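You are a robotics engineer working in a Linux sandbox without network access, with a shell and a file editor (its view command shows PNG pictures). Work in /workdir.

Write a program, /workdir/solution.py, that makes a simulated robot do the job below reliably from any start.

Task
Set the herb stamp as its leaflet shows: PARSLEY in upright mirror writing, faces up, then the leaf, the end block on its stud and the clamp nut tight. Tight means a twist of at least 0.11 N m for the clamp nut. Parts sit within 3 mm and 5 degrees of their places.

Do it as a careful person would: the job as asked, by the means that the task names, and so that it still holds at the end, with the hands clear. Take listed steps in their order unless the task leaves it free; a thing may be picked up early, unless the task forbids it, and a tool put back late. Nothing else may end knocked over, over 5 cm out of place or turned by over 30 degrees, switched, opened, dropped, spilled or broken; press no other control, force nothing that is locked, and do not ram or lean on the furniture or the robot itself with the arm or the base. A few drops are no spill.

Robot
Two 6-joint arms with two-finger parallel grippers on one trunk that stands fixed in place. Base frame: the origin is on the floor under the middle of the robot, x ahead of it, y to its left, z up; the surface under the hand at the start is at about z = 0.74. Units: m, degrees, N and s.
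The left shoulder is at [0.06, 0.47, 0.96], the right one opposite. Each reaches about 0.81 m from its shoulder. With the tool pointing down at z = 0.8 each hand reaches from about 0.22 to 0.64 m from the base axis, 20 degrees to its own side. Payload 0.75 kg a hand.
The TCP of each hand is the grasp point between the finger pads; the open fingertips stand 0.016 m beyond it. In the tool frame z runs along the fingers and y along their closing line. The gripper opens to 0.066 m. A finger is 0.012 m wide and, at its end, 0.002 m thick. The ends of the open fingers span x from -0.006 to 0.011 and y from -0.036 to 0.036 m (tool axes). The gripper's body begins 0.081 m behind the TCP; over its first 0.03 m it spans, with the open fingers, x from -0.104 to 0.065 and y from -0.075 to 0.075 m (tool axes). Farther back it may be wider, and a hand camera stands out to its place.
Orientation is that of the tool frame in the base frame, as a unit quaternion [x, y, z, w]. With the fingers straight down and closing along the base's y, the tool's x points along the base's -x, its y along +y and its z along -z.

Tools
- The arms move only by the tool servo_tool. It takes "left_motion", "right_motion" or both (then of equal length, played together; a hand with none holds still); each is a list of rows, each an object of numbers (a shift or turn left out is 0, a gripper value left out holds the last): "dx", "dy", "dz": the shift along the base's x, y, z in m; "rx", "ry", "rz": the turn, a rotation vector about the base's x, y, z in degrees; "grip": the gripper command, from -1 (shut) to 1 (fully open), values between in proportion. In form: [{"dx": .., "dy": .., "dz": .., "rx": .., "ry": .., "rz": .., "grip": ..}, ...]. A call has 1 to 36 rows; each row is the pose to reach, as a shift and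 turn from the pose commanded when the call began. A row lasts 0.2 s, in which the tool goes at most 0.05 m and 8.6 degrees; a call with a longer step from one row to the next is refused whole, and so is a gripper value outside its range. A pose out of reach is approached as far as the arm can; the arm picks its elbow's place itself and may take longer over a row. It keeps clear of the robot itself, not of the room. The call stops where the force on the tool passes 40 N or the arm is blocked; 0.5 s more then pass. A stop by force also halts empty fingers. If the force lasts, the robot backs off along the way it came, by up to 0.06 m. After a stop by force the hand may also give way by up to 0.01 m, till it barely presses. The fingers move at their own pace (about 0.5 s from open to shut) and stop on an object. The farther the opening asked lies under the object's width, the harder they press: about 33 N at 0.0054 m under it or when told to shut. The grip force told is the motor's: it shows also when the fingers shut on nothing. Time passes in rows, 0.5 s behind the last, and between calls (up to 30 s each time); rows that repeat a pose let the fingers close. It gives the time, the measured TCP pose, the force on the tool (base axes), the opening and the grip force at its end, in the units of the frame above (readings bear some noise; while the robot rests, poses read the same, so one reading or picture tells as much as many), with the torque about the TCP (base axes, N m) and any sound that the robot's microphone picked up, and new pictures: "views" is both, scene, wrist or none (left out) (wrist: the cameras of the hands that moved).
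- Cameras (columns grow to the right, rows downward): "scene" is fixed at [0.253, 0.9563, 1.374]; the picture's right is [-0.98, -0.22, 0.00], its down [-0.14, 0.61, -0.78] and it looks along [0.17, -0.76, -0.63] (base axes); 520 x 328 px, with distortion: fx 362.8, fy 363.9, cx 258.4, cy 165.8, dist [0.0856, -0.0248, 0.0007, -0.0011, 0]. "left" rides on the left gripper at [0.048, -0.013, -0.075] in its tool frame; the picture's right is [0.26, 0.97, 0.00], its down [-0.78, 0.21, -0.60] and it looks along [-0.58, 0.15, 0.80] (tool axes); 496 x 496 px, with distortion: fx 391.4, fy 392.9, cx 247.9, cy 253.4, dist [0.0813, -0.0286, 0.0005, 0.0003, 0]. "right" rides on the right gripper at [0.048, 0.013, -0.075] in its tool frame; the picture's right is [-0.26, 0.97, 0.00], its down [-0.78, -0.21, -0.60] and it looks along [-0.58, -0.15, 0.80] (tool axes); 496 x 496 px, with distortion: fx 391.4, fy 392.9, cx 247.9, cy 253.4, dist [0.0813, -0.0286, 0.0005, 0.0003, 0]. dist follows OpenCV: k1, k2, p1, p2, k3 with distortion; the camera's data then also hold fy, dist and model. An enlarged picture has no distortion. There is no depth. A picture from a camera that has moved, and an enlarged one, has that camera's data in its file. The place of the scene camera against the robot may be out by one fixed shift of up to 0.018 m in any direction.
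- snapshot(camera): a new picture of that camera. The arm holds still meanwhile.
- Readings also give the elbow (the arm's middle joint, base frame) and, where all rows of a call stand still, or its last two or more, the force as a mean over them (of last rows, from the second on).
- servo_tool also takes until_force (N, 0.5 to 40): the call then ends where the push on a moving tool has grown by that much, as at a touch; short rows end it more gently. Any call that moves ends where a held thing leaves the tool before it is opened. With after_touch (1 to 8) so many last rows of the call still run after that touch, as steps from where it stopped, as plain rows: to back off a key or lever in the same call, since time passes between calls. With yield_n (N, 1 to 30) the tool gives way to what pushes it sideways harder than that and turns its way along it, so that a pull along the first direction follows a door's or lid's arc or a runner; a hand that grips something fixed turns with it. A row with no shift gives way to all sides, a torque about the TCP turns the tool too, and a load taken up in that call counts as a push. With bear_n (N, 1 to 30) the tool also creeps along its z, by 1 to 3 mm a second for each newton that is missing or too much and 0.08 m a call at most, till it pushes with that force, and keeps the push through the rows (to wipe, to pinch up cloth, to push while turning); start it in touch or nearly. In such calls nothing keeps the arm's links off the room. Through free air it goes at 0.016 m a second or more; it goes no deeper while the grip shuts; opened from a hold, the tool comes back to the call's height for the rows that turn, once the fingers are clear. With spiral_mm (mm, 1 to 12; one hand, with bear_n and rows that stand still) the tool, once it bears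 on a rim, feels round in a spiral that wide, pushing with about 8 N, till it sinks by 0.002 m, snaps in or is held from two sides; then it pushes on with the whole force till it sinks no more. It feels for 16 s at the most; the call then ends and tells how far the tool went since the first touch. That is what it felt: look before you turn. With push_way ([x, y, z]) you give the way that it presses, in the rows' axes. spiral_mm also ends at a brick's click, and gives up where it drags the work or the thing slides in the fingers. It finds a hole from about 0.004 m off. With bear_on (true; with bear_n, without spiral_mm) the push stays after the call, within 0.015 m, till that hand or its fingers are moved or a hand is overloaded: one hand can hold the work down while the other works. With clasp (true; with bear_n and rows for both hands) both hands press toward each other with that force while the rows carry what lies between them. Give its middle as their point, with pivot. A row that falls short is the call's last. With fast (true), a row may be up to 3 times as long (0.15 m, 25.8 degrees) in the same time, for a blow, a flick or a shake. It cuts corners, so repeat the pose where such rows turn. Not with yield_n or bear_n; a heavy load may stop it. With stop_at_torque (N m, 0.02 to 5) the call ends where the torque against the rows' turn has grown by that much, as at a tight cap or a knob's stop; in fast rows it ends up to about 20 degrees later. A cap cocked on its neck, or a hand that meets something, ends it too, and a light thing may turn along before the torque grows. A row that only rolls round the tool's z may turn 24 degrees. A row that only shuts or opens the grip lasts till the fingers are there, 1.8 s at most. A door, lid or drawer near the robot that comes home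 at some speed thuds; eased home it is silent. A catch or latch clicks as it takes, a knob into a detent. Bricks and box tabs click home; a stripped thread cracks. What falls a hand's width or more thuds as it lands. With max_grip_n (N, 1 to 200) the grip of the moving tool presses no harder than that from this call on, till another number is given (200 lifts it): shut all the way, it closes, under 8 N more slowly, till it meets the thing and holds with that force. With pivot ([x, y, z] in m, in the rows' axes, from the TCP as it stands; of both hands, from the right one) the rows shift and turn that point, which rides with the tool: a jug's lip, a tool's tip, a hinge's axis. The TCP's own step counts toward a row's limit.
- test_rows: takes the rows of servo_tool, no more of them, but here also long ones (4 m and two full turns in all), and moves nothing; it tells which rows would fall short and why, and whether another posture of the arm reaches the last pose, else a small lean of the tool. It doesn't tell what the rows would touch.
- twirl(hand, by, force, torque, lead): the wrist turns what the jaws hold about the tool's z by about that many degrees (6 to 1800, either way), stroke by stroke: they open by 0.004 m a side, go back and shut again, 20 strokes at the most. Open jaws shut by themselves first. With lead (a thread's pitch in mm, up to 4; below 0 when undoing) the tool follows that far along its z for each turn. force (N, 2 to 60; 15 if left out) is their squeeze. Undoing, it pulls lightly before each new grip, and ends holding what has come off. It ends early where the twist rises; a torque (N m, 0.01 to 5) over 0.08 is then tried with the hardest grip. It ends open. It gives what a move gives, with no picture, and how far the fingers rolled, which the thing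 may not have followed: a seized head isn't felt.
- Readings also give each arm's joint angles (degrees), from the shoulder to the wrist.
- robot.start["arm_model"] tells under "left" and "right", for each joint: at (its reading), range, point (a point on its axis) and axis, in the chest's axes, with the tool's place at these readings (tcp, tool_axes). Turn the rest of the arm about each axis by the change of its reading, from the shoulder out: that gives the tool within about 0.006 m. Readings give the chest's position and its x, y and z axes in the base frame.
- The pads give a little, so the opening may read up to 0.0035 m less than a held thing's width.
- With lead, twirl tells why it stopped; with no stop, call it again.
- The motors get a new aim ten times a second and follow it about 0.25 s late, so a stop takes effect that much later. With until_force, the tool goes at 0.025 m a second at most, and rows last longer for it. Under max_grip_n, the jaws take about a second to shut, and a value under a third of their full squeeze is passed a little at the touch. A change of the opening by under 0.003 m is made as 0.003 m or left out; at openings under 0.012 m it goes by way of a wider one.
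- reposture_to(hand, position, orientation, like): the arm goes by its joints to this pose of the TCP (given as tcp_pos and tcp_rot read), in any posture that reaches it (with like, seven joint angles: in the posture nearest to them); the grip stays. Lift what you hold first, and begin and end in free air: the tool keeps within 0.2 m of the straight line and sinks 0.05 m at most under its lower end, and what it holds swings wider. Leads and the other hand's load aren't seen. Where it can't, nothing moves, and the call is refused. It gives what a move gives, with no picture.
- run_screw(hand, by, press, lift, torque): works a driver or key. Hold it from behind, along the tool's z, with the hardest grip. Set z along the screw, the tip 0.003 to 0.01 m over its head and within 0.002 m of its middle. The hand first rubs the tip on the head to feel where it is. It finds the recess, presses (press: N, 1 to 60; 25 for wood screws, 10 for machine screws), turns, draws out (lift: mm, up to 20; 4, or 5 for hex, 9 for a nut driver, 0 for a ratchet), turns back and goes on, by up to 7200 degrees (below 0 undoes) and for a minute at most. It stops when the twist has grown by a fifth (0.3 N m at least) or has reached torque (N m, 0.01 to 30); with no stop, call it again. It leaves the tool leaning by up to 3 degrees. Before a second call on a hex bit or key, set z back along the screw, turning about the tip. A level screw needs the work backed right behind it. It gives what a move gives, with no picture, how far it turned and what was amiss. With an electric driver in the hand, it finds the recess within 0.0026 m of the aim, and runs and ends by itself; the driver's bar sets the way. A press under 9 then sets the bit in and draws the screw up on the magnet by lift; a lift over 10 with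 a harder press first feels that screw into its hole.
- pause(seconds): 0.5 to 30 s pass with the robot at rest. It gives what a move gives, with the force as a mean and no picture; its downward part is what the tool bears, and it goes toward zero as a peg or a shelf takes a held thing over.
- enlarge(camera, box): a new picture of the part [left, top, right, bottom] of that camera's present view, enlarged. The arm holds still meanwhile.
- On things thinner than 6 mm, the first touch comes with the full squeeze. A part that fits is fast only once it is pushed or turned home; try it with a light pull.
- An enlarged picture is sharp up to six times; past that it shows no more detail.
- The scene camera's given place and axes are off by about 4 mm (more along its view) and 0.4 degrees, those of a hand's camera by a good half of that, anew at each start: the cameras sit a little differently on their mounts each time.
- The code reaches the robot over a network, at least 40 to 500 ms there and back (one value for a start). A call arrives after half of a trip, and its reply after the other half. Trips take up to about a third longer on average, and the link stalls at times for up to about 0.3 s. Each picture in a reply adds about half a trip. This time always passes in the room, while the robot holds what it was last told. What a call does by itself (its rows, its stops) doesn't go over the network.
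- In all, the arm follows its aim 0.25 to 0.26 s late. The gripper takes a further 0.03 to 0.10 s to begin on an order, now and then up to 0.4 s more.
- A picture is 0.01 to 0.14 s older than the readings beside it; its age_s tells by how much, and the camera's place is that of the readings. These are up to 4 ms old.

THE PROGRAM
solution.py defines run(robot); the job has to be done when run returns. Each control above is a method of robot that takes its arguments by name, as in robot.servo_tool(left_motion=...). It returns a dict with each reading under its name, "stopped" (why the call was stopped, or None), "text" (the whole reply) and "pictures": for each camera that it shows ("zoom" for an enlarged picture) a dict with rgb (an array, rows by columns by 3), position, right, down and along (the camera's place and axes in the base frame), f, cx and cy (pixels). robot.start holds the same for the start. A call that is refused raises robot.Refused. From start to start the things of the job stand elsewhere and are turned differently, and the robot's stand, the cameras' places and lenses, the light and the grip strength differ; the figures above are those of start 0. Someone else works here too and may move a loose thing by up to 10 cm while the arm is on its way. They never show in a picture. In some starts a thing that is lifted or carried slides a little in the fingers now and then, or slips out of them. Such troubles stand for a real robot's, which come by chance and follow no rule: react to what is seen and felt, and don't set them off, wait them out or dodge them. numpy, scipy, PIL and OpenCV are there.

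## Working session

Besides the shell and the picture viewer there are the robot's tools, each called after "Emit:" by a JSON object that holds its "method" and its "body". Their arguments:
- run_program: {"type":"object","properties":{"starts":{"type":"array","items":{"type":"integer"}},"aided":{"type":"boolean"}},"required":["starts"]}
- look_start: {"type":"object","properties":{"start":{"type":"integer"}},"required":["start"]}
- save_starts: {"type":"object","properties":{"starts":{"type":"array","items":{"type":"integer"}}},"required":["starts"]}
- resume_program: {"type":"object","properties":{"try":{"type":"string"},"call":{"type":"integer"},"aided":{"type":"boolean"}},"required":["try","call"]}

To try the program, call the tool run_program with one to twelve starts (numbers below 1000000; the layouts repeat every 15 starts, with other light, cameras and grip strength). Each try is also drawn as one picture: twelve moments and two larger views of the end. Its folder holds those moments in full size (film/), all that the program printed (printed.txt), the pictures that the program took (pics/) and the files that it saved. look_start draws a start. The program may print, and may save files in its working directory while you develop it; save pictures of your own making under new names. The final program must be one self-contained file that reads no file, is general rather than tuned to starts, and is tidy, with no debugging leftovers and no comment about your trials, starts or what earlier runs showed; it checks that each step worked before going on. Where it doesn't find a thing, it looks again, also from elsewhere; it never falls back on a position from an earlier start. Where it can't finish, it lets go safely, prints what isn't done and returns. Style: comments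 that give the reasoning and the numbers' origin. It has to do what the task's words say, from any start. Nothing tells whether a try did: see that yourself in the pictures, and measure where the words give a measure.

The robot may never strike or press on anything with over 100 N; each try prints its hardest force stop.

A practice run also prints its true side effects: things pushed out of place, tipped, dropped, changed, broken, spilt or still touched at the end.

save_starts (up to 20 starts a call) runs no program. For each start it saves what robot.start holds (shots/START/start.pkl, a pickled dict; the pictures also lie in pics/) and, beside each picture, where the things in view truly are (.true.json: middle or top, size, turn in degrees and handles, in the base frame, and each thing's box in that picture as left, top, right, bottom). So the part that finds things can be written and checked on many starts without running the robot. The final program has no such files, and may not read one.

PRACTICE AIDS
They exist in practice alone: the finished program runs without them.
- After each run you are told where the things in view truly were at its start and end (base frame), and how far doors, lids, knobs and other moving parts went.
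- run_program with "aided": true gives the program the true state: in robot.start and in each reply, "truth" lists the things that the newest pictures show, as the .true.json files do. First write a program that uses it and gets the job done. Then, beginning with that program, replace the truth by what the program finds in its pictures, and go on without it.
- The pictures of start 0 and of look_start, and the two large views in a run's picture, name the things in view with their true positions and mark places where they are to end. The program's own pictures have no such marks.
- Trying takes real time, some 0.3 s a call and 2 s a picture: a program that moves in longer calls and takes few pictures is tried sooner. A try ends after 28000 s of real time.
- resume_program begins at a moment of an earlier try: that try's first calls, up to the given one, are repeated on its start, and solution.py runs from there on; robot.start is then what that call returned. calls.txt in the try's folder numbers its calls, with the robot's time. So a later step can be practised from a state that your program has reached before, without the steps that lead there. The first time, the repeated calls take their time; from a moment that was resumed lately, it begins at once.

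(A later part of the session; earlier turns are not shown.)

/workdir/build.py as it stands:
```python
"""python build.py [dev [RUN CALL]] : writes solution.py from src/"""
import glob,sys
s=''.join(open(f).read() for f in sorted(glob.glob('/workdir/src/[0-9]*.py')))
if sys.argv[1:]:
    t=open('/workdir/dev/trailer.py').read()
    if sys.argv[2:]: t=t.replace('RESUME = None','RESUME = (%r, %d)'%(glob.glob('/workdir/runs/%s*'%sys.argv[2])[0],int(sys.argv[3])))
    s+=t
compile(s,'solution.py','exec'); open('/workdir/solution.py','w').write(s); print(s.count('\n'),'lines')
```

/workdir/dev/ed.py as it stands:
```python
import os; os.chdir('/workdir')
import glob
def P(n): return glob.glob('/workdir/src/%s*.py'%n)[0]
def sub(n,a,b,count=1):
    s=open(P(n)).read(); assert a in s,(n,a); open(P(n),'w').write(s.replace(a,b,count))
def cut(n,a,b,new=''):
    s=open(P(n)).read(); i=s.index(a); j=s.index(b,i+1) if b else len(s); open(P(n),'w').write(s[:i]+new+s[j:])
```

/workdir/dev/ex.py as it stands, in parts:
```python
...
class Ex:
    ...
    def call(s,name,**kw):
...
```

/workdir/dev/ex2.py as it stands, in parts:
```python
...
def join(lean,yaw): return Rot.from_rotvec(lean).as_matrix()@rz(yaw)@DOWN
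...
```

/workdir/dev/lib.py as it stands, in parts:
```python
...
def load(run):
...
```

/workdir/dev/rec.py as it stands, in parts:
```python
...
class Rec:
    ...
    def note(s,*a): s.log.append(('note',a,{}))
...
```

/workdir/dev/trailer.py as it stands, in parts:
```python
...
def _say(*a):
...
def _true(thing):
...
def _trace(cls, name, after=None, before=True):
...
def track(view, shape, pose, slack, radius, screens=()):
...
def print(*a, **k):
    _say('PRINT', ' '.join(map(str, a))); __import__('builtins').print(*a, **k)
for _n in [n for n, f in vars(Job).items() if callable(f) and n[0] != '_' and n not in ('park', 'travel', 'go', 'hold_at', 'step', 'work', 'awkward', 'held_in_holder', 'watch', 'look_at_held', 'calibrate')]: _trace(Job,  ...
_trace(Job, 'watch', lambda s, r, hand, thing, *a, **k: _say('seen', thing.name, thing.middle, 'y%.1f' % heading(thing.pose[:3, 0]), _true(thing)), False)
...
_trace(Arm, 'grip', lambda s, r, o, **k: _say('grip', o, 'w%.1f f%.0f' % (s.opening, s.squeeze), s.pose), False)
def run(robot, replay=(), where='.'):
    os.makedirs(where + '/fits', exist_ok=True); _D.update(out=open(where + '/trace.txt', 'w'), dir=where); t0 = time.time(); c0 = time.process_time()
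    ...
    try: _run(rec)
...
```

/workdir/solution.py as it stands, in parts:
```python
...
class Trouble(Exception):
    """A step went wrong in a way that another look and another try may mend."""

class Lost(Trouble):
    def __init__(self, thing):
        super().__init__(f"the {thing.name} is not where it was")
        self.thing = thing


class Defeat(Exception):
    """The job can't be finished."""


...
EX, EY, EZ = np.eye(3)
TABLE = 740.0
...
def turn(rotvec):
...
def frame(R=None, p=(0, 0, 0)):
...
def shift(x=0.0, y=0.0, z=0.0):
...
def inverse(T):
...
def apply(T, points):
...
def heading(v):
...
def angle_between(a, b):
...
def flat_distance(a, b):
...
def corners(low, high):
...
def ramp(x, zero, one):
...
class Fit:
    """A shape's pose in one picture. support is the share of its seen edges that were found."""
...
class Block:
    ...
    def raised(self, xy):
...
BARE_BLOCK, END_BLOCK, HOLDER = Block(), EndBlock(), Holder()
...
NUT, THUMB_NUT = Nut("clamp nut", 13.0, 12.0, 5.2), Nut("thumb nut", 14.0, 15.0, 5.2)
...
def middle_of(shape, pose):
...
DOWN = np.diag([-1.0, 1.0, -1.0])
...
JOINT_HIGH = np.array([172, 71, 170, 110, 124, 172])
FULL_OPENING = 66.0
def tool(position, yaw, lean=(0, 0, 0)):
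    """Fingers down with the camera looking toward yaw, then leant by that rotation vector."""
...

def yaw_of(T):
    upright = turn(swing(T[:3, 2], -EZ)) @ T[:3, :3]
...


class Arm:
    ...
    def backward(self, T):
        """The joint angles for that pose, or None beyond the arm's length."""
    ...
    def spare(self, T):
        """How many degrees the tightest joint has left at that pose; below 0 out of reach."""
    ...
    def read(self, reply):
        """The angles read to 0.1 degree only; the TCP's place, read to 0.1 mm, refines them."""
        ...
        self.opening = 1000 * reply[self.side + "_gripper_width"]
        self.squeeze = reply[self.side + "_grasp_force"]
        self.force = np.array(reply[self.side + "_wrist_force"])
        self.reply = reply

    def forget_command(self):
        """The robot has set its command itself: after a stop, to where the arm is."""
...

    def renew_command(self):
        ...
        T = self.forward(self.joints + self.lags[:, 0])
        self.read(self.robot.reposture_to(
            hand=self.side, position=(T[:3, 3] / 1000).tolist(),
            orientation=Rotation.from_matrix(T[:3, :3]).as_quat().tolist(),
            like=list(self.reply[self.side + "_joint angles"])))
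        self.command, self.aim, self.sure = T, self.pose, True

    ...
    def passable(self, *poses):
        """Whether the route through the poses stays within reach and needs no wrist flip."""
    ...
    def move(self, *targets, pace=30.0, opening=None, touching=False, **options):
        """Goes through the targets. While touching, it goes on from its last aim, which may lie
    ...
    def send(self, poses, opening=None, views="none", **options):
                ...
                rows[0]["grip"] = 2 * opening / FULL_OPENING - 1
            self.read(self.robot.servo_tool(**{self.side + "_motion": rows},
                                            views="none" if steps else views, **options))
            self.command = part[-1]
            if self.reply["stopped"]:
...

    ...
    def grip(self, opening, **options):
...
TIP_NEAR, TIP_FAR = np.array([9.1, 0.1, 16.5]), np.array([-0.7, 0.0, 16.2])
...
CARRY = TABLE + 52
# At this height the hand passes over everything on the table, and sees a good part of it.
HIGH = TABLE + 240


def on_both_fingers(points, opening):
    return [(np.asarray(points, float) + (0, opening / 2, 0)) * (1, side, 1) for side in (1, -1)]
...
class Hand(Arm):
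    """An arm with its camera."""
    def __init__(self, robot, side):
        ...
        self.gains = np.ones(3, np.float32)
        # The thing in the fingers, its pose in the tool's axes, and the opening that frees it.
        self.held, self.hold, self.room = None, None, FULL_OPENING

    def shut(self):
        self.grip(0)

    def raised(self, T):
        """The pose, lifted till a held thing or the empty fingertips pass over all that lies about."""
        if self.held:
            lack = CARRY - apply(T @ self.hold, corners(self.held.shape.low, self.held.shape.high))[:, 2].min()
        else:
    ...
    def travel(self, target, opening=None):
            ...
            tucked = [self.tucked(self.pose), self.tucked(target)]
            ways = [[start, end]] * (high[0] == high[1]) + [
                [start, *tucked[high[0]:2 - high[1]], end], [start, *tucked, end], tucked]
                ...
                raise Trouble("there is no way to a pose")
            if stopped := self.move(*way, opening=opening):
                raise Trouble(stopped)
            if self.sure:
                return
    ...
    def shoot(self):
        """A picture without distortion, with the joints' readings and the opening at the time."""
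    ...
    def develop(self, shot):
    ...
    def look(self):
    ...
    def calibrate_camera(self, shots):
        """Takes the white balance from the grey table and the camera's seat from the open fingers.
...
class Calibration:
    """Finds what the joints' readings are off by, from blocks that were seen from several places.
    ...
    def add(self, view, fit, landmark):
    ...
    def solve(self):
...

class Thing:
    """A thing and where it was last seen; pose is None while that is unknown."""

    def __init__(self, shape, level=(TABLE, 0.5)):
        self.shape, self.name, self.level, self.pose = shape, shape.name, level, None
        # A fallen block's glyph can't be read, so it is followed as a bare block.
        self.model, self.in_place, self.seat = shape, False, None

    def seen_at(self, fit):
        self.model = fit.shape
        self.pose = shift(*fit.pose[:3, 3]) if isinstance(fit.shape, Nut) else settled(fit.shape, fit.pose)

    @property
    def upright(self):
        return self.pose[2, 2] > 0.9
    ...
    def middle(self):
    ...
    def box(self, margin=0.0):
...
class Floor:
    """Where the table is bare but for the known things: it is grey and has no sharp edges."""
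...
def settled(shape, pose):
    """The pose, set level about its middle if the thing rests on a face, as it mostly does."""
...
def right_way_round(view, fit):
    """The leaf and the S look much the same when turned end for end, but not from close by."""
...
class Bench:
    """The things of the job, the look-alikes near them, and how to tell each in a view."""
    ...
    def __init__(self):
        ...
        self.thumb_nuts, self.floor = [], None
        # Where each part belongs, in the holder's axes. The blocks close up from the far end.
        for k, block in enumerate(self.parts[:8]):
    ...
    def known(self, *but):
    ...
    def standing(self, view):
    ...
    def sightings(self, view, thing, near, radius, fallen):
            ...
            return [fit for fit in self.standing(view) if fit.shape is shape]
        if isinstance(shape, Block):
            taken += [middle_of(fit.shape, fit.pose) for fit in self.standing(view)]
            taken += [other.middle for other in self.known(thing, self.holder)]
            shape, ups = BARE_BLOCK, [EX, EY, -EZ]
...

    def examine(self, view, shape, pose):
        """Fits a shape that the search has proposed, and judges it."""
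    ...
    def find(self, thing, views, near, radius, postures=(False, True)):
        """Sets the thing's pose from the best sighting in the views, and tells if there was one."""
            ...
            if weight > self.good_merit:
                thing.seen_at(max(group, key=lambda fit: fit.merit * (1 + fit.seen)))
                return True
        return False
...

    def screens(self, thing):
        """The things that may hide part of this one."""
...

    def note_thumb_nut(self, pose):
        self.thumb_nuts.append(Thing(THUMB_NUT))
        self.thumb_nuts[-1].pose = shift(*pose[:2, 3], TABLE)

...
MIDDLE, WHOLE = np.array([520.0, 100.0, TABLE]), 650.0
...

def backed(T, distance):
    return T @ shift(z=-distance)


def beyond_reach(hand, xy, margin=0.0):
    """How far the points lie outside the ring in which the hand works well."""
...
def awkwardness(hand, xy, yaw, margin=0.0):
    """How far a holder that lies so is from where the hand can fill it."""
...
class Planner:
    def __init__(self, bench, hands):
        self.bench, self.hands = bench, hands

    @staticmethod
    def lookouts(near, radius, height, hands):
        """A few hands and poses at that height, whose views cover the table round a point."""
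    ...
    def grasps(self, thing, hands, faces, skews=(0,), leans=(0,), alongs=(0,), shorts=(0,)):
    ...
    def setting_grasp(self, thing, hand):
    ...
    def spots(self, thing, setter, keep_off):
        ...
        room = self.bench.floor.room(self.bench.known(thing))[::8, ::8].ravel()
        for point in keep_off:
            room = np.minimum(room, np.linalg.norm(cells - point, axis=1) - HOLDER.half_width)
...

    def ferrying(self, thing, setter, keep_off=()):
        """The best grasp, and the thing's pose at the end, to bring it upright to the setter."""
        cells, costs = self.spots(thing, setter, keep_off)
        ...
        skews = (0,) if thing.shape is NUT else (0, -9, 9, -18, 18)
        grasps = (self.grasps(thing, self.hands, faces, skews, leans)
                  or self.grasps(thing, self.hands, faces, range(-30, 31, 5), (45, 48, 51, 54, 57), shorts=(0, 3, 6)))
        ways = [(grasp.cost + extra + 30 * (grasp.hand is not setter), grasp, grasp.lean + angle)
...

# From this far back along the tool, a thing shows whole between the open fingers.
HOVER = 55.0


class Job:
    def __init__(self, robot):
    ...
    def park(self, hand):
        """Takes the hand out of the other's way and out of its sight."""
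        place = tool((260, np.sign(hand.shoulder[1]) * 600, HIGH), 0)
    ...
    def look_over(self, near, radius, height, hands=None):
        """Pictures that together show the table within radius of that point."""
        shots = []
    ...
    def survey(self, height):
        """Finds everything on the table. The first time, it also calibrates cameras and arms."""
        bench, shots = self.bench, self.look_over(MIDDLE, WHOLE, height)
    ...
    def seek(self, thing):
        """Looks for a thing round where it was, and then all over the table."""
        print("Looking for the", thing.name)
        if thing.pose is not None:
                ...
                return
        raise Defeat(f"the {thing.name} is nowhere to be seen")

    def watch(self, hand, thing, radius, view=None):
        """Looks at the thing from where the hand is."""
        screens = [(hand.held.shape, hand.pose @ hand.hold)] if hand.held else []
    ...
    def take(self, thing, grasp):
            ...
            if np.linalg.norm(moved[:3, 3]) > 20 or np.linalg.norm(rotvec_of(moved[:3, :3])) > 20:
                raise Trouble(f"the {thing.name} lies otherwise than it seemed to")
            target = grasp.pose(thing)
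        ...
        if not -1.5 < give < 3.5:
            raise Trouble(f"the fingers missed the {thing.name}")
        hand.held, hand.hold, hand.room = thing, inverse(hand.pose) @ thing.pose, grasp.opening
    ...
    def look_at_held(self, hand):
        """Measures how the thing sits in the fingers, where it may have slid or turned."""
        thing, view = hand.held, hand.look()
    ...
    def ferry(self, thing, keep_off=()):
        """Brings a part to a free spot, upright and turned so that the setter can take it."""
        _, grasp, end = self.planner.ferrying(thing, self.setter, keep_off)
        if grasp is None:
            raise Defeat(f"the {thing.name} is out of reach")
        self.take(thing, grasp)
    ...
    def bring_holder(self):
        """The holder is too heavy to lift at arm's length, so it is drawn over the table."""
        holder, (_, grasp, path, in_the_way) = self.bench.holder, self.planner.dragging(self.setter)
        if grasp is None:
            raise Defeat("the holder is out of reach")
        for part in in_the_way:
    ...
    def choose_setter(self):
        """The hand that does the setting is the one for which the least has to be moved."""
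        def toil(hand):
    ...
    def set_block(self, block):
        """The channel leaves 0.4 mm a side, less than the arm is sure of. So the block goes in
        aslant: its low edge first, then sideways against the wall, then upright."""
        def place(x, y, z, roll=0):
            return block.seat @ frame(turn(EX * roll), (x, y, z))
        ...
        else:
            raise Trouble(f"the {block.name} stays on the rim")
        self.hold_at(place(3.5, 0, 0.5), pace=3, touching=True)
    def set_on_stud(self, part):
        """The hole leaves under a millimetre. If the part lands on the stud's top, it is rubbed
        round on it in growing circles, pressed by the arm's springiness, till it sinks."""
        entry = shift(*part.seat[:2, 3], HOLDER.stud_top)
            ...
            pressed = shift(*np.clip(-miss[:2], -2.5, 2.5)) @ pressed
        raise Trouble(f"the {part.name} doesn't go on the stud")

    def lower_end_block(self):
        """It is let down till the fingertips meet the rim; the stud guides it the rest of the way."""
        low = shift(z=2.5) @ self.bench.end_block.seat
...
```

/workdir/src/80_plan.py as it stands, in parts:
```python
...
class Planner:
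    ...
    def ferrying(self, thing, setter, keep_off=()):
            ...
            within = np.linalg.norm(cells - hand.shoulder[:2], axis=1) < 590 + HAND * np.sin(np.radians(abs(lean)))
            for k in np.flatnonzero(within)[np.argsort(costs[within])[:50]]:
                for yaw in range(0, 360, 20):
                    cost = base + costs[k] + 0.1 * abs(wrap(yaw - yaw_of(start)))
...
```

```bash
cd /workdir
cat > src/90_job.py <<'E'


# ---------------------------------------------------------------------------------------------
# Looking about, and handling things
# ---------------------------------------------------------------------------------------------

# From this far back along the tool, a thing shows whole between the open fingers.
HOVER = 55.0


class Worker:
    def __init__(self, robot):
        self.hands = [Hand(robot, side) for side in ("left", "right")]
        self.bench, self.calibration = Bench(), Calibration(self.hands)
        self.planner = Planner(self.bench, self.hands)

    def park(self, hand):
        """Takes the hand out of the other's way and out of its sight."""
        place = tool((260, np.sign(hand.shoulder[1]) * 600, HIGH), 0)
        if np.linalg.norm(hand.pose[:3, 3] - place[:3, 3]) > 40:
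            hand.travel(place)

    def travel(self, hand, target, opening=None):
        for other in self.hands:
            if other is not hand:
                self.park(other)
        hand.travel(target, opening)

    def look_over(self, near, radius, height, hands=None):
        """Pictures that together show the table within radius of that point."""
        shots = []
        for hand, pose in self.planner.lookouts(near, radius, height, hands or self.hands):
            self.travel(hand, pose, FULL_OPENING)
            shots.append((hand, hand.shoot()))
        return shots

    def calibrate(self, shots):
        for hand, shot in shots:
            view = hand.develop(shot)
            for fit in self.bench.standing(view):
                self.calibration.add(view, fit, self.bench.blocks[fit.shape.name])
        if self.calibration.sightings:
            self.calibration.solve()

    def survey(self, height):
        """Finds everything on the table. The first time, it also calibrates cameras and arms."""
        bench, shots = self.bench, self.look_over(MIDDLE, WHOLE, height)
        if bench.floor is None:
            for hand in self.hands:
                hand.calibrate_camera([shot for taker, shot in shots if taker is hand])
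            self.calibrate(shots)
        views = [hand.develop(shot) for hand, shot in shots]
        for name in bench.in_pockets:
            bench.find(bench.blocks[name], views, MIDDLE, WHOLE, (False,))
        loose = [thing for thing in (bench.holder, *bench.parts) if not thing.in_place]
        # All that stands is found first, so that none of it is taken for something fallen.
        for fallen in (False, True):
            loose = [thing for thing in loose if not bench.find(thing, views, MIDDLE, WHOLE, (fallen,))]
            for thing in loose:
                thing.lost = True
        bench.floor = Floor(views, bench.known())

    def seek(self, thing):
        """Looks for a thing round where it was, and then all over the table."""
        print("Looking for the", thing.name)
        if thing.pose is not None:
            for radius, height in ((130, HIGH - 25), (200, HIGH)):
                views = [hand.develop(shot) for hand, shot in self.look_over(thing.middle, radius, height)]
                if self.bench.find(thing, views, thing.middle, radius):
                    return
        for height in (HIGH - 25, HIGH + 15):
            self.survey(height)
            if not thing.lost:
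                return
        raise Defeat(f"the {thing.name} is nowhere to be seen")

    def watch(self, hand, thing, radius, view=None):
        """Looks at the thing from where the hand is."""
        screens = [(hand.held.shape, hand.pose @ hand.hold)] if hand.held else []
        if not self.bench.follow(view or hand.look(), thing, radius, screens):
            thing.lost = True
            raise Trouble(f"the {thing.name} is not where it was")

    def watch_again(self, hand, thing, radius, view=None):
        """The same, for a move that was planned on the thing's being within radius of its place."""
        before = thing.pose
        self.watch(hand, thing, radius, view)
        if np.linalg.norm(apply(before, thing.corners) - thing.box(), axis=1).max() > 2 * radius:
            raise Trouble(f"the {thing.name} lies otherwise than it seemed to")

    def take(self, thing, grasp):
        hand = grasp.hand
        self.travel(hand, backed(grasp.pose(thing), HOVER), grasp.opening)
        self.watch_again(hand, thing, 12)
        hand.go(backed(grasp.pose(thing), 30), grasp.pose(thing), pace=12)
        self.watch_again(hand, thing, 5)
        hand.close_in(grasp.pose(thing), (6 if thing.shape is HOLDER else 1.6, 2.5, 2.0))
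        hand.shut()
        give = grasp.width - hand.opening
        if not -3.0 < give < 3.8:
            raise Trouble(f"the fingers missed the {thing.name}")
        if isinstance(thing.shape, Block):
            hand.give = give
        # Across its flutes, the clamp nut is up to 0.9 mm narrower; a thumb nut is 2 mm wider than it.
        if thing.shape is NUT and give < hand.give - 0.7:
            self.bench.note_thumb_nut(thing.pose)
            thing.lost = True
            raise Trouble("that was a thumb nut")
        # The fingers have turned the thing square and pushed it into the middle.
        place = apply(inverse(hand.pose), thing.pose[:3, 3]) * (1, 0, 1) + grasp.hold[:3, 3] * EY
        hand.held, hand.hold, hand.grasp = thing, frame(grasp.hold[:3, :3], place), grasp

    def look_at_held(self, hand):
        """Measures how the thing sits in the fingers, where it may have slid or turned."""
        thing, view = hand.held, hand.look()
        if hand.empty:
            raise Trouble(f"the {thing.name} has slipped out")
        axes = np.kron(np.eye(2), hand.pose[:3, :3])
        slack = axes @ np.diag(np.square([4, 0.7, 4, 0.7, 8, 0.7])) @ axes.T
        fit = track(view, thing.model, hand.pose @ hand.hold, slack, 6)
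        if fit.support > 0.6:
            hand.hold = inverse(hand.pose) @ fit.pose
        return view

    def let_go(self, hand):
        thing, hand.held = hand.held, None
        thing.pose = settled(thing.shape, hand.pose @ hand.hold)
        hand.back_off(hand.grasp.opening)

    def put_down(self, hand, place):
        thing, planned = hand.held, place @ inverse(hand.hold)
        self.travel(hand, hand.raised(planned))
        self.look_at_held(hand)
        if hand.spare(place @ inverse(hand.hold)) < 1.5:
            place = standing_at(thing.shape, planned @ hand.hold, middle_of(thing.shape, place)[:2])
        for _ in range(2):
            hand.go(shift(z=-0.5) @ place @ inverse(hand.hold), pace=10)
            above = (hand.pose @ hand.hold)[2, 3] - place[2, 3]
            if above < 3:
                break
        if above > 6:
            self.planner.taken.append(place[:2, 3])
            raise Trouble(f"something lies where the {thing.name} was to go")
        self.let_go(hand)
        if thing.model is BARE_BLOCK:
            # Only now can its glyph be read, and that from above.
            thing.lost = True
        else:
            self.watch(hand, thing, 8)


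# ---------------------------------------------------------------------------------------------
# The job
# ---------------------------------------------------------------------------------------------

class Job(Worker):
    # The nut's strokes use the last joint's range, but for 10 degrees at each end.
    stroke_end = JOINT_HIGH[5] - 10
    # The twist aimed at, about half of what makes the fingers slip, and the least that will do:
    # the task's 0.11 N m and the reading's noise.
    full_twist, least_twist = 0.22, 0.15

    def __init__(self, robot):
        super().__init__(robot)
        self.setter, self.checked = None, False

    def awkward(self, hand):
        return awkwardness(hand, self.bench.holder.pose[:2, 3], heading(self.bench.holder.pose[:3, 0]))

    def choose_setter(self):
        """The hand that does the setting is the one for which the least has to be moved."""
        def toil(hand):
            drag = self.planner.dragging(hand)[0] if self.awkward(hand) > 0 else 0
            return 0.4 * drag + 100 * sum(beyond_reach(hand, part.middle[:2]) > 25 for part in self.bench.parts)
        self.setter = min(self.hands, key=toil)

    def ferry(self, thing, keep_off=()):
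        """Brings a part to a free spot, upright and turned so that the setter can take it."""
        _, grasp, end = self.planner.ferrying(thing, self.setter, keep_off)
        if grasp is None:
            raise Defeat(f"the {thing.name} is out of reach")
        self.take(thing, grasp)
        self.put_down(grasp.hand, end @ grasp.hold)

    def bring_holder(self):
        """The holder is too heavy to lift at arm's length, so it is drawn over the table."""
        holder, (_, grasp, path, in_the_way) = self.bench.holder, self.planner.dragging(self.setter)
        if grasp is None:
            raise Defeat("the holder is out of reach")
        for part in in_the_way:
            self.ferry(part, [apply(pose, (x, 0, 0))[:2] for pose in path for x in range(-100, 101, 20)])
        self.take(holder, grasp)
        hand, rise = grasp.hand, shift(z=holder.pose[2, 3] - path[0][2, 3] + 0.5)
        self.checked = False
        hand.go(*[rise @ pose @ inverse(hand.hold) for pose in path[2::2]], pace=10)
        self.let_go(hand)
        self.watch(hand, holder, 12)

    def inspect(self):
        """Looks over the stamp. A part that isn't seen in its place is looked at from elsewhere."""
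        hand, bench = self.setter, self.bench
        doubtful = [part for part in bench.parts if part.in_place]
        for x, radius in ((-55, 12), (-100, 5), (20, 5)):
            lookout = bench.holder.pose @ tool((x, 0, 105), 0)
            if hand.spare(lookout) > 1.5:
                self.travel(hand, lookout, FULL_OPENING)
                view = hand.look()
                self.watch(hand, bench.holder, radius, view)
                doubtful = [part for part in doubtful if not bench.sits(view, part)]
                if not doubtful:
                    break
        self.checked = True
        if doubtful:
            # Whatever was set after it has to come out again.
            for part in bench.parts[bench.parts.index(doubtful[0]):]:
                part.lost, part.in_place = part in doubtful, False
            raise Trouble(f"the {doubtful[0].name} is not in its place")

    # --- Putting parts in. Poses are the held part's, in the holder's axes. ---

    def hold_at(self, *places, **options):
        hand = self.setter
        hand.go(*[self.bench.holder.pose @ place @ inverse(hand.hold) for place in places], **options)
        return self.held_at()

    def held_at(self):
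        return (inverse(self.bench.holder.pose) @ self.setter.pose @ self.setter.hold)[:3, 3]

    def line_up(self, place, tolerance):
        """Carries the held part over the holder and lowers it to that pose. Part and holder are
        measured in the same picture, so the arm's errors drop out."""
        hand, holder = self.setter, self.bench.holder
        self.travel(hand, hand.raised(holder.pose @ place @ inverse(hand.hold)))
        self.watch_again(hand, holder, 8, self.look_at_held(hand))
        if angle_between(hand.hold[:3, 2], -EZ) > 14:
            raise Trouble(f"the {hand.held.name} has turned in the fingers")
        self.hold_at(place, pace=12)
        self.watch_again(hand, holder, 3, self.look_at_held(hand))
        hand.close_in(holder.pose @ place @ inverse(hand.hold), tolerance)

    def set_block(self, block):
        """The channel leaves 0.4 mm a side, less than the arm is sure of. So the block goes in
        aslant: its low edge first, then sideways against the wall, then upright. That is done
        7 mm short of its place; it is then slid up against the row."""
        def place(x, y, z, roll=0):
            return block.seat @ frame(turn(EX * roll), (x, y, z))

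        depth = HOLDER.rim - HOLDER.floor
        self.line_up(place(-7, 1.8, depth + 4, 6), (2.5, 1.2, 2.0))
        self.hold_at(place(-7, 1.8, depth - 1.5, 6), pace=3, touching=True)
        for sweep in (2.0, 4.0):
            self.hold_at(place(-7, -sweep, depth - 2.5, 6), place(-7, -sweep, 3, 3), place(-7, 0, 0.5),
                         pace=2, touching=True)
            self.look_at_held(self.setter)
            if self.held_at()[2] < HOLDER.floor + depth / 2:
                self.hold_at(place(3.5, 0, 0.5), pace=3, touching=True)
                return
        raise Trouble(f"the {block.name} stays on the rim")

    def set_on_stud(self, part):
        """The hole leaves under a millimetre. If the part lands on the stud's top, it is rubbed
        round on it in growing circles, pressed by the arm's springiness, till it sinks."""
        entry = shift(*part.seat[:2, 3], HOLDER.stud_top)
        self.line_up(shift(z=3) @ entry, (0.8, 0.8, 2.0))
        pressed = shift(z=-4.5) @ entry
        for radius in (0, 1.0, 1.6, 2.4, 3.2):
            circle = [shift(*turn(EZ * angle) @ (radius, 0, 0)) @ pressed for angle in range(0, 361, 45) if radius]
            miss = self.hold_at(*circle, pressed, pace=0.9 if radius else 2, touching=True) - entry[:3, 3]
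            # The nut sinks 3 mm before its thread begins.
            if miss[2] < -1.8:
                return
            pressed = shift(*np.clip(-miss[:2], -2.5, 2.5)) @ pressed
        raise Trouble(f"the {part.name} doesn't go on the stud")

    def set_end_block(self, part):
        """It is let down till the fingertips meet the rim; the stud guides it the rest of the way."""
        self.set_on_stud(part)
        for twists in ((0,), (2, -2, 0), (4, -4, 0)):
            places = [shift(z=2.5) @ part.seat @ frame(turn(EZ * twist)) for twist in twists]
            if self.hold_at(*places, pace=3, touching=True)[2] < HOLDER.rim - 1:
                return
        raise Trouble("the end block stays on the rim")

    def set_part(self, part, grasp):
        hand = self.setter
        self.take(part, grasp)
        self.checked = False
        if part.shape is NUT:
            # It is round, so it can go on with the camera looking along the holder.
            hand.hold[:3, :3] = DOWN
            self.set_on_stud(part)
            part.pose, hand.held = shift(*apply(hand.pose, hand.hold[:3, 3])), None
            self.tighten()
            return
        (self.set_end_block if part.shape is END_BLOCK else self.set_block)(part)
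        self.let_go(hand)
        part.in_place = True

    # --- The nut ---

    def grip_nut(self):
        """Takes the nut on its stud in line with the last joint, the fingertips 5 mm over the end block."""
        hand, nut = self.setter, self.bench.nut
        self.watch(hand, nut, 5)
        if not self.bench.on_stud(nut):
            raise Trouble("the clamp nut is off its stud")
        height = (self.bench.holder.pose @ nut.seat)[2, 3] + 5 + TIP_NEAR[2]
        target = tool((*nut.pose[:2, 3], height), yaw_of(hand.pose)) @ shift(x=-1)
        hand.close_in(target, (1.3, 2.0, 1.8))
        hand.shut()
        if hand.opening < 2 * NUT.radius - 5:
            raise Trouble("the fingers missed the clamp nut")

    def tighten(self):
        """Runs the nut down, which takes 6.4 turns. The fingers open only a little between the
        strokes, so that they pass the leaf."""
        hand, nut, opening, idle = self.setter, self.bench.nut, 2 * NUT.radius + 12, []
        for _ in range(16):
            if not hand.roll(self.stroke_end, sink=2.0, stop_at_torque=0.15):
                idle.append(hand.twist)
            elif self.nut_gap() > 2.5:
                # It binds before it is down, so it is undone by that stroke.
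                hand.roll(-self.stroke_end, sink=-2.0)
            elif self.twist_home(np.median(idle or [0.06])):
                hand.back_off(opening)
                nut.in_place = True
                return
            hand.grip(opening)
            hand.roll(-self.stroke_end, sink=-2.0)
            self.grip_nut()
        raise Trouble("the clamp nut doesn't come tight")

    def nut_gap(self):
        """How far the nut is above the end block."""
        self.watch(self.setter, self.bench.nut, 3)
        return self.bench.nut.pose[2, 3] - (self.bench.holder.pose @ self.bench.nut.seat)[2, 3]

    def twist_home(self, idle):
        """After a stop the wrist turns back a little, so the last twist is made in small steps and
        measured. idle is the reading that the joint's own friction gives."""
        hand, most = self.setter, 0.0
        for _ in range(14):
            roll = hand.backward(hand.command)[5] + 1.5
            if roll > JOINT_HIGH[5] or hand.roll(roll) or hand.empty:
                return False
            most = max(most, hand.twist - idle)
            if most > self.full_twist:
                break
        print(f"The clamp nut took a twist of {most:.2f} N m")
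        return most > self.least_twist

    def tighten_again(self):
        hand = self.setter
        self.travel(hand, backed(tool(self.bench.nut.middle, heading(self.bench.holder.pose[:3, 0])), HOVER),
                    2 * NUT.radius + 12)
        self.watch(hand, self.bench.nut, 8)
        hand.go(tool(self.bench.nut.middle + 14 * EZ, yaw_of(hand.pose)), pace=12)
        self.checked = False
        self.grip_nut()
        self.tighten()

    # --- The whole ---

    def step(self):
        """Does the next thing that is to be done, and tells whether there was any."""
        bench = self.bench
        lost = next((thing for thing in (bench.holder, *bench.parts) if thing.lost), None)
        part = next((part for part in bench.parts if not part.in_place), None)
        if lost:
            self.seek(lost)
        elif self.setter is None:
            self.choose_setter()
        elif self.awkward(self.setter) > (10 if part is bench.parts[0] else 30):
            self.bring_holder()
        elif not self.checked:
            self.inspect()
        elif part is None:
            return False
        elif bench.on_stud(bench.nut):
            if part is not bench.nut:
                raise Defeat(f"the nut is on, but the {part.name} is not in its place")
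            self.tighten_again()
        elif stray := bench.stray(part):
            self.ferry(stray)
        elif (grasp := self.planner.setting_grasp(part, self.setter)) and grasp.cost < 150:
            self.set_part(part, grasp)
        else:
            self.ferry(part)
        return True

    def recover(self):
        """Empties the hands and takes them up from the table."""
        for hand in self.hands:
            thing = hand.held
            if thing and hand.empty:
                thing.pose, thing.lost, hand.held = hand.pose @ hand.hold, True, None
                self.checked = False
            elif thing is self.bench.holder:
                self.let_go(hand)
                thing.lost = True
            elif thing:
                end = self.planner.ferrying(thing, self.setter, held=hand.grasp)[2]
                self.put_down(hand, thing.pose if end is None else end @ hand.grasp.hold)
            if hand.pose[2, 3] < CARRY + 10:
                hand.back_off(min(max(hand.opening, 24) + 14, FULL_OPENING))

    def work(self):
        """Without mishaps the job takes about 35 steps."""
        troubled = False
        for _ in range(120):
            try:
                if troubled:
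                    self.recover()
                troubled = False
                if self.bench.floor is None:
                    self.survey(HIGH)
                elif not self.step():
                    return
            except Trouble as trouble:
                print("Trouble:", trouble)
                troubled = True
                if sum(hand.bumps for hand in self.hands) > 4:
                    raise Defeat("the hands keep meeting something") from trouble
        raise Defeat("too much went wrong")

    def withdraw(self):
        for _ in range(3):
            try:
                self.recover()
                for hand in self.hands:
                    self.park(hand)
                return
            except Trouble as trouble:
                print("Trouble:", trouble)


def run(robot):
    job = Job(robot)
    try:
        job.work()
        print("The stamp is set and the clamp nut is tight.")
    except Defeat as defeat:
        print(f"Not done, as {defeat}. Still to be set:",
              ", ".join(part.name for part in job.bench.parts if not part.in_place))
    job.withdraw()
E
cd dev && python - <<'E'
from ed import *
cut('10','class Lost','class Defeat')
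# arm
sub('50','''        self.force = np.array(reply[self.side + "_wrist_force"])
''','''        self.twist = reply[self.side + "_torque"][2]
''')
sub('50','''        self.squeeze = reply[self.side + "_grasp_force"]
''','')
sub('50','''        self.read(self.robot.reposture_to(
            hand=self.side, position=(T[:3, 3] / 1000).tolist(),
            orientation=Rotation.from_matrix(T[:3, :3]).as_quat().tolist(),
            like=list(self.reply[self.side + "_joint angles"])))
''','''        self.call(self.robot.reposture_to, hand=self.side, position=(T[:3, 3] / 1000).tolist(),
                  orientation=Rotation.from_matrix(T[:3, :3]).as_quat().tolist(),
                  like=list(self.reply[self.side + "_joint angles"]))
''')
sub('50','''    def forget_command(self):''','''    def call(self, control, **arguments):
        try:
            self.read(control(**arguments))
        except self.robot.Refused as refusal:
            raise Trouble(str(refusal)) from refusal

    def forget_command(self):''')
sub('50','''            self.read(self.robot.servo_tool(**{self.side + "_motion": rows},
                                            views="none" if steps else views, **options))
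''','''            self.call(self.robot.servo_tool, **{self.side + "_motion": rows},
                      views="none" if steps else views, **options)
''')
# hand
sub('60','''        # The thing in the fingers, its pose in the tool's axes, and the opening that frees it.
        self.held, self.hold, self.room = None, None, FULL_OPENING

    def shut(self):
        self.grip(0)
''','''        # The thing in the fingers, its pose in the tool's axes, and the grasp that it was taken in.
        self.held, self.hold, self.grasp = None, None, None
        # By how much the pads give, and how often the hand has been stopped on its way.
        self.give, self.bumps = 1.0, 0

    @property
    def empty(self):
        """Whether the shut fingers hold nothing: the thinnest part is 12 mm thick."""
        return self.opening < 8

    def shut(self):
        self.grip(0)

    def go(self, *targets, **options):
        if not self.passable(self.pose, *targets):
            raise Trouble("a pose is out of reach")
        if stopped := self.move(*targets, **options):
            self.bumps += not self.empty
            raise Trouble(stopped)

    def close_in(self, target, tolerance):
        """Corrects the pose a few times, till it is within the tolerances along the tool's axes."""
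        for _ in range(5):
            miss = inverse(self.pose) @ target
            if (np.abs(miss[:3, 3]) < tolerance).all() and angle_between(miss[:3, 2], EZ) < 1.5:
                return
            self.go(target)

    def back_off(self, opening):
        self.grip(opening)
        self.go(backed(self.pose, 20), backed(self.pose, HOVER), pace=15)
''')
sub('60','''            ways = [[start, end]] * (high[0] == high[1]) + [''','''            ways = [[start, end]] * (high[0] == high[1] and not self.bumps) + [''')
sub('60','''            if stopped := self.move(*way, opening=opening):
                raise Trouble(stopped)
''','''            self.go(*way, opening=opening)
''')
sub('60','''HIGH = TABLE + 240
''','''HIGH = TABLE + 240
# From this far back along the tool, a thing shows whole between the open fingers.
HOVER = 55.0
''')
sub('90','''# From this far back along the tool, a thing shows whole between the open fingers.
HOVER = 55.0


''','')
cut('80','def backed','def beyond_reach')
sub('50','''def yaw_of(T):''','''def backed(T, distance):
    return T @ shift(z=-distance)


def yaw_of(T):''')
# bench
cut('70','class Thing','    @property\n    def upright','''class Thing:
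    """A thing and where it was last seen. level is the height that it stands on, and its doubt."""

    def __init__(self, shape, level=(TABLE, 0.5)):
        self.shape, self.name, self.level, self.pose = shape, shape.name, level, None
        self.corners, self.seat = corners(shape.low, shape.high), None
        # A fallen block's glyph can't be read, so it is followed as a bare block.
        self.model, self.lost, self.in_place = shape, True, False

    def seen_at(self, fit):
        self.model, self.lost = fit.shape, False
        self.pose = shift(*fit.pose[:3, 3]) if isinstance(fit.shape, Nut) else settled(fit.shape, fit.pose)

''')
sub('70','''            taken += [other.middle for other in self.known(thing, self.holder)]''','''            taken += [other.middle for other in self.known(thing, self.holder) if not other.lost]''')
sub('70','''        if isinstance(shape, Block):
            taken +=''','''        if shape is HOLDER and self.parts[0].in_place:
            return self.filled_holders(view)
        if isinstance(shape, Block):
            taken +=''')
sub('70','''    def examine(self, view, shape, pose):''','''    def filled_holders(self, view):
        """A holder with blocks in it no longer looks like one, but they tell where it is."""
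        found = []
        for fit in self.standing(view):
            block = self.blocks[fit.shape.name]
            if block.in_place:
                pose = settled(HOLDER, fit.pose @ inverse(block.seat))
                found.append(track(view, HOLDER, pose, (6, 6, 3, 1, 1, 4), 8, self.screens(self.holder, pose)))
                found[-1].merit = found[-1].support * ramp(found[-1].seen, 0.1, 0.3)
        return found

    def examine(self, view, shape, pose):''')
sub('70','''                thing.seen_at(max(group, key=lambda fit: fit.merit * (1 + fit.seen)))
''','''                self.note(thing, max(group, key=lambda fit: fit.merit * (1 + fit.seen)))
''')
cut('70','    def screens(self, thing):','    def note_thumb_nut','''    def note(self, thing, fit):
        thing.seen_at(fit)
        for part in self.parts:
            if part.in_place:
                part.pose = self.holder.pose @ part.seat

    def screens(self, thing, holder_pose=None):
        """The parts in the holder, which may hide some of it and of each other."""
        if thing is not self.holder and not thing.in_place:
            return []
        pose = self.holder.pose if holder_pose is None else holder_pose
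        return [(part.shape, pose @ part.seat) for part in self.parts if part.in_place and part is not thing]

    def follow(self, view, thing, radius, screens=()):
        """Brings the pose of a thing up to date that is expected within radius of where it was."""
        fit = track(view, thing.model, thing.pose, (radius, radius, radius / 2, 1, 1, radius / 2), radius,
                    [*screens, *self.screens(thing)])
        if fit.support > 0.68 and fit.seen > 0.06:
            self.note(thing, right_way_round(view, fit))
            return True
        return self.find(thing, [view], thing.middle, 120)

    def sits(self, view, part):
        """Whether the view shows the part in its place. The task allows 3 mm; the channel itself
        keeps a part's turn within 4 degrees. The nut can be off only by its height."""
        seat = self.holder.pose @ part.seat
        slack = (0.5, 0.5, 3, 0.5, 0.5, 0.5) if part is self.nut else (3, 3, 0.3, 0.5, 0.5, 3)
        fit = track(view, part.shape, seat, slack, 3, self.screens(part))
        error = inverse(seat) @ fit.pose
        return fit.support > 0.5 and np.linalg.norm(error[:3, 3]) < 2.3 and abs(heading(error[:3, 0])) < 6

    def on_stud(self, nut):
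        place = apply(inverse(self.holder.pose), nut.pose[:3, 3])
        return flat_distance(place, nut.seat[:3, 3]) < 8 and HOLDER.rim < place[2] < HOLDER.stud_top + 1

    def stray(self, due):
        """A part, other than the one that is due, that lies in the holder or so close to it that
        the fingers would meet it. Those that were set last come out first."""
        for part in self.parts[::-1]:
            spots = apply(inverse(self.holder.pose), np.vstack([part.box(), part.middle]))
            if part is not due and not part.in_place and (np.abs(spots[:, :2]) < HOLDER.high[:2] + 8).all(1).any():
                return part
        return None

''')
sub('70','''        self.thumb_nuts[-1].pose = shift(*pose[:2, 3], TABLE)''','''        self.thumb_nuts[-1].seen_at(Fit(THUMB_NUT, shift(*pose[:2, 3], TABLE)))''')
# planner
sub('80','''        self.bench, self.hands = bench, hands
''','''        self.bench, self.hands = bench, hands
        # Spots that seemed free and were not.
        self.taken = []
''')
sub('80','''        for point in keep_off:''','''        for point in (*keep_off, *self.taken):''')
sub('80','''    def ferrying(self, thing, setter, keep_off=()):
        """The best grasp, and the thing's pose at the end, to bring it upright to the setter."""''','''    def ferrying(self, thing, setter, keep_off=(), held=None):
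        """The cost, the grasp and the tool's last pose that best bring a thing upright to the
        setter. held is the grasp in which it is already."""''')
sub('80','''        grasps = (self.grasps(thing, self.hands, faces, skews, leans)
''','''        grasps = ([held] * (held is not None) or self.grasps(thing, self.hands, faces, skews, leans)
''')
sub('60','corners(self.held.shape.low, self.held.shape.high)','self.held.corners')
s=open('dev/trailer.py').read()
i=s.index("for _n in [n for n, f in vars(Job)"); j=s.index("def run(robot, replay")
s=s[:i]+'''for _c in (Worker, Job):
    for _n in [n for n, f in vars(_c).items() if callable(f) and n[0] != '_' and n not in ('park', 'travel', 'hold_at', 'step', 'work', 'awkward', 'held_at', 'watch', 'watch_again', 'look_at_held', 'calibrate')]: _trace(_c, _n)
_trace(Worker, 'watch', lambda s, r, hand, thing, *a, **k: _say('seen', thing.name, thing.middle, 'y%.1f' % heading(thing.pose[:3, 0]), _true(thing)), False)
_trace(Worker, 'look_at_held', lambda s, r, hand: _say('hold', inverse(frame(DOWN)) @ hand.hold, 'w%.1f' % hand.opening, 'at', hand.pose @ hand.hold, _true(hand.held)), False)
_trace(Job, 'held_at', lambda s, r: _say('rel', inverse(s.bench.holder.pose) @ s.setter.pose @ s.setter.hold), False)
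_trace(Bench, 'sits', lambda s, r, view, part: _say('sits', part.name, bool(r)), False)
_trace(Worker, 'calibrate', lambda s, r, *a: [_say('offsets', h.side, h.offsets, np.sqrt(np.diag(getattr(h, 'offset_doubt', np.eye(6))))) for h in s.hands], False)
_trace(Worker, 'survey', lambda s, r, *a: [_say(t.name, 'None' if t.lost else t.middle, '' if t.lost else 'y%.0f up%.1f' % (heading(t.pose[:3, 0]), t.pose[2, 2]), _true(t)) for t in [s.bench.holder, *s.bench.parts]], False)
_trace(Worker, 'seek', lambda s, r, t: _say('found', t.name, t.pose, _true(t)), False)
_F = lambda s: np.array(s.reply[s.side + '_wrist_force'])
_trace(Arm, 'move', lambda s, r, *T, **k: _say('move', s.side[0], T[-1], 'off', s.pose[:3, 3] - T[-1][:3, 3], 'F', _F(s), 'w%.1f' % s.opening), False)
_trace(Arm, 'roll', lambda s, r, to, **k: _say('roll', float(to), 'at %.1f' % s.joints[5], 'twist', float(s.twist), 'F', _F(s), 'w%.1f' % s.opening), False)
_trace(Arm, 'renew_command', lambda s, r: _say('renewed', s.side, s.pose, s.reply['time_s']), False)
_trace(Arm, 'grip', lambda s, r, o, **k: _say('grip', o, 'w%.1f f%.0f' % (s.opening, s.reply[s.side + '_grasp_force']), s.pose), False)
'''+s[j:]
open('dev/trailer.py','w').write(s)
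E
cd .. && python build.py dev && python -m pyflakes solution.py 2>/dev/null | head; cat dev/pl1.py
```

```text
2161 lines
from sv5 import *
import json
def truth_bench(k):
    """bench from the truth of layout k"""
    T={}
    for f in glob.glob(f'/workdir/shots/{k}/pics/*.true.json')+glob.glob(f'/workdir/shots/{k}/*.true.json'):
        j=json.load(open(f)); 
        for t in (j if isinstance(j,list) else j.get('things',j.get('truth'))): T[t['name']]=t
    B=Bench(); F=Floor.__new__(Floor); F.bare=np.ones(F.grid.xy.shape[:2],np.uint8); B.floor=F; all_={t.name:t for t in [*B.blocks.values(),B.holder,B.end_block,B.nut]}
    for name,t in T.items():
        s=shape_of(name); c=np.array(t['centre'])*1000
        if s is not None and s.name in all_:
            th=all_[s.name]; th.pose=true_pose(t)
            if t['tilt']>45: th.pose=frame(turn(EZ*t['yaw']),(c[0],c[1],0))@resting(s,EX if c[2]<750 else EY)
        else:
            h=np.array(t['size'])*500+5; m=np.zeros(F.bare.shape,np.float32); paint(m,F.grid.cells(corners(-h,h)@turn(EZ*t['yaw']).T+c),1); F.bare[m>0]=0
    return B
def picture(B,extra=()):
    G=Floor.grid; im=np.dstack([np.clip(255-B.floor.heights(B.known())*5,0,255).astype(np.uint8)]*3).copy()
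    for y in(470,-470): cv2.circle(im,tuple(G.cells((60,y)).astype(int).tolist()),int(FAR*G.scale),(255,200,0),1)
    for a,b,c in extra: cv2.line(im,tuple(G.cells(a).astype(int).tolist()),tuple(G.cells(b).astype(int).tolist()),c,2)
    return np.rot90(im)[:,::-1][:,40:600].copy()
if __name__=='__main__':
  ims=[]; start=pickle.load(open('/workdir/shots/0/start.pkl','rb')); H=[Hand(Fake(start),s) for s in('left','right')]
  for k in map(int,sys.argv[1:]):
    B=truth_bench(k); P=Planner(B,H); t0=time.time(); o=[]; ex=[]
    for h in H:
        aw=awkwardness(h,B.holder.pose[:2,3],heading(B.holder.pose[:3,0])); r=P.dragging(h) if aw>0 else (0,None,None,[])
        n=sum(beyond_reach(h,p.middle[:2])>25 for p in B.parts if p.pose is not None); o.append((0.4*r[0]+100*n,h,r,n))
    _,h,r,n=min(o,key=lambda x:x[0]); txt='%d %s costs %s ferries %d'%(k,h.side,[round(x[0]) if x[0]<1e9 else None for x in o],n)
    if r[1] is not None:
        txt+=' drag by %s lean %d along %d way %s awk %.0f'%(r[1].hand.side,r[1].lean,r[1].along,[p.name for p in r[3]],awkwardness(h,r[2][-1][:2,3],heading(r[2][-1][:3,0])))
        ex+=[(apply(p,(-103,0,0)),apply(p,(103,0,0)),(0,0,255) if i==3 else (150,150,255)) for i,p in enumerate(r[2][3::3])]
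    txt+=' t %.0f'%(time.time()-t0); t0=time.time(); old=B.holder.pose
    if r[1] is not None: B.holder.pose=r[2][-1]
    for p in B.parts:
        if p.pose is None: txt+=' (%s?)'%p.name; continue
        g=P.setting_grasp(p,h)
        if g is None or g.cost>150:
            c,g,T=P.ferrying(p,h)
            if g is None: txt+=' %s:NONE'%p.name; continue
            e=middle_of(p.shape,T@g.hold); txt+=' %s:%s%d/%d%s'%(p.name[:4],g.hand.side[0],g.lean,c,'!' if beyond_reach(h,e[:2])>20 else '')+('' if p.upright else '(up %.2f)'%(T@g.hold)[2,2]); ex.append((p.middle,e,(0,160,0)))
    B.holder.pose=old; print(txt,'t %.0f'%(time.time()-t0)); ims.append(picture(B,ex))
  mont(ims,3,f'/workdir/tmp/m{sys.argv[1]}.png')
```

```bash
cd /workdir/dev && head -12 sv5.py lib.py | cut -c1-220; sed -i 's/th=all_\[s.name\]; th.pose=true_pose(t)/th=all_[s.name]; th.pose=true_pose(t); th.lost=False/' pl1.py; OMP_NUM_THREADS=1 python pl1.py 7 5 10; python - <<'E'
import json,glob
for k in (5,7,10):
  for f in glob.glob(f'/workdir/shots/{k}/pics/*scene.true.json')+glob.glob(f'/workdir/shots/{k}/*scene.true.json'):
    j=json.load(open(f))
    for t in (j if isinstance(j,list) else j.get('things',j.get('truth'))):
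        if t['tilt']>10: print(k,t)
E
```

```text
==> sv5.py <==
from sv4 import *
import os
def cached(n):
    f=f'/workdir/tmp/prep{n}.pkl'
    if not os.path.exists(f):
        start,hands,shots,truth,C,mid=prepared(n)
        pickle.dump(({s:(h.mount,h.gains,h.offsets) for s,h in hands.items()},{m.name:p for m,p in mid.items()}),open(f,'wb'))
    start,hands,shots,truth=survey(n); a,mid=pickle.load(open(f,'rb'))
    for s,h in hands.items(): h.mount,h.gains,h.offsets=a[s]
    return hands,[hands[s].develop(x) for s,x in shots],truth,mid
if __name__=='__main__':
  for n in map(int,sys.argv[1:]):

==> lib.py <==
"""development: loads the program's sections into one namespace, and reads logs"""
import glob,pickle,os,sys
for _f in sorted(glob.glob('/workdir/src/[0-9]*.py')):
    exec(compile(open(_f).read(),_f,'exec'))
from mont import mont
from scipy.optimize import least_squares
def load(run):
    return pickle.load(open(sorted(glob.glob(f'/workdir/runs/{run}*/log.pkl'))[0],'rb'))
def raw_view(c):
    rgb=c['rgb']; clear=np.ones(rgb.shape[:2],np.float32)
    if 'dist' in c:
        K=np.array([[c['f'],0,c['cx']],[0,c['fy'],c['cy']],[0,0,1]]); K2=K.copy(); K2[1,1]=c['f']
7 right costs [1397, 315] ferries 3 drag by right lean 0 along 0 way [] awk 0 t 3 P:r20/67 R:r0/5 S:NONE leaf:l25/176 t 4
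5 left costs [495, 1036] ferries 3 drag by right lean 30 along 60 way ['leaf'] awk 0 t 3 A:l-30/139 L:l-35/162(up 1.00) leaf:l5/43 clam:r0/93 t 6
10 left costs [669, 946] ferries 4 drag by right lean 10 along 0 way ['A', 'Y', 'clamp nut'] awk 0 t 3 R:l25/96 S:l25/88 L:l-35/146(up 1.00) E:l-35/118 clam:l10/267 t 7
5 {'name': 'letter l block', 'centre': [0.581, 0.153, 0.748], 'size': [0.017, 0.022, 0.03], 'yaw': 35.0, 'tilt': 90, 'foot_top_z': [0.74, 0.757], 'box': [182, 199, 198, 214]}
7 {'name': 'letter s block', 'centre': [0.471, 0.164, 0.751], 'size': [0.017, 0.022, 0.03], 'yaw': 70.0, 'tilt': 90, 'foot_top_z': [0.74, 0.762], 'box': [196, 127, 208, 137]}
10 {'name': 'letter l block', 'centre': [0.656, 0.188, 0.751], 'size': [0.017, 0.022, 0.03], 'yaw': -85.0, 'tilt': 90, 'foot_top_z': [0.74, 0.762], 'box': [337, 163, 352, 176]}
```

```bash
cd /workdir/dev && python - <<'E'
from ed import *
sub('80','''            for k in np.flatnonzero(within)[np.argsort(costs[within])[:50]]:
''','''            # All of the best spots are tried, and ever fewer of the worse ones.
            order = np.flatnonzero(within)[np.argsort(costs[within])]
            for k in order[np.unique(np.geomspace(1, len(order) + 1, 90, endpoint=False).astype(int))[:len(order)] - 1]:
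''')
E
OMP_NUM_THREADS=1 python pl1.py 7 5 10 4 9 11 13
```

```text
7 right costs [1397, 315] ferries 3 drag by right lean 0 along 0 way [] awk 0 t 4 P:r20/67 R:r0/5 S:NONE leaf:l25/176 t 6
5 left costs [495, 1036] ferries 3 drag by right lean 30 along 60 way ['leaf'] awk 0 t 3 A:l-30/139 L:l-35/162(up 1.00) leaf:l5/43 clam:r0/93 t 7
10 left costs [669, 946] ferries 4 drag by right lean 10 along 0 way ['A', 'Y', 'clamp nut'] awk 0 t 3 R:l25/96 S:l25/88 L:l-35/146(up 1.00) E:l-35/118 clam:l10/267 t 8
4 left costs [812, 818] ferries 7 drag by right lean 0 along 0 way [] awk 0 t 3 R:l55/257 S:r40/150 L:r25/152 E:l15/52 leaf:r45/196 end :r10/130 clam:r5/139 t 12
9 right costs [823, 800] ferries 8 t 2 P:l45/251 A:l45/293 R:r-10/58 S:l0/177 L:r15/86 E:r55/290 Y:l-30/233 end :r-20/71 t 13
11 left costs [562, 1155] ferries 5 drag by left lean 20 along 0 way [] awk 0 t 3 A:l50/294 R:l45/196 E:l0/12 Y:l25/103 leaf:l0/5 end :l15/63 clam:r40/211 t 12
13 left costs [691, 1024] ferries 6 drag by right lean 10 along 0 way [] awk 0 t 3 P:l45/155 A:l50/256 S:l25/92 L:l0/6 E:l45/218 end :l20/94 t 10
```

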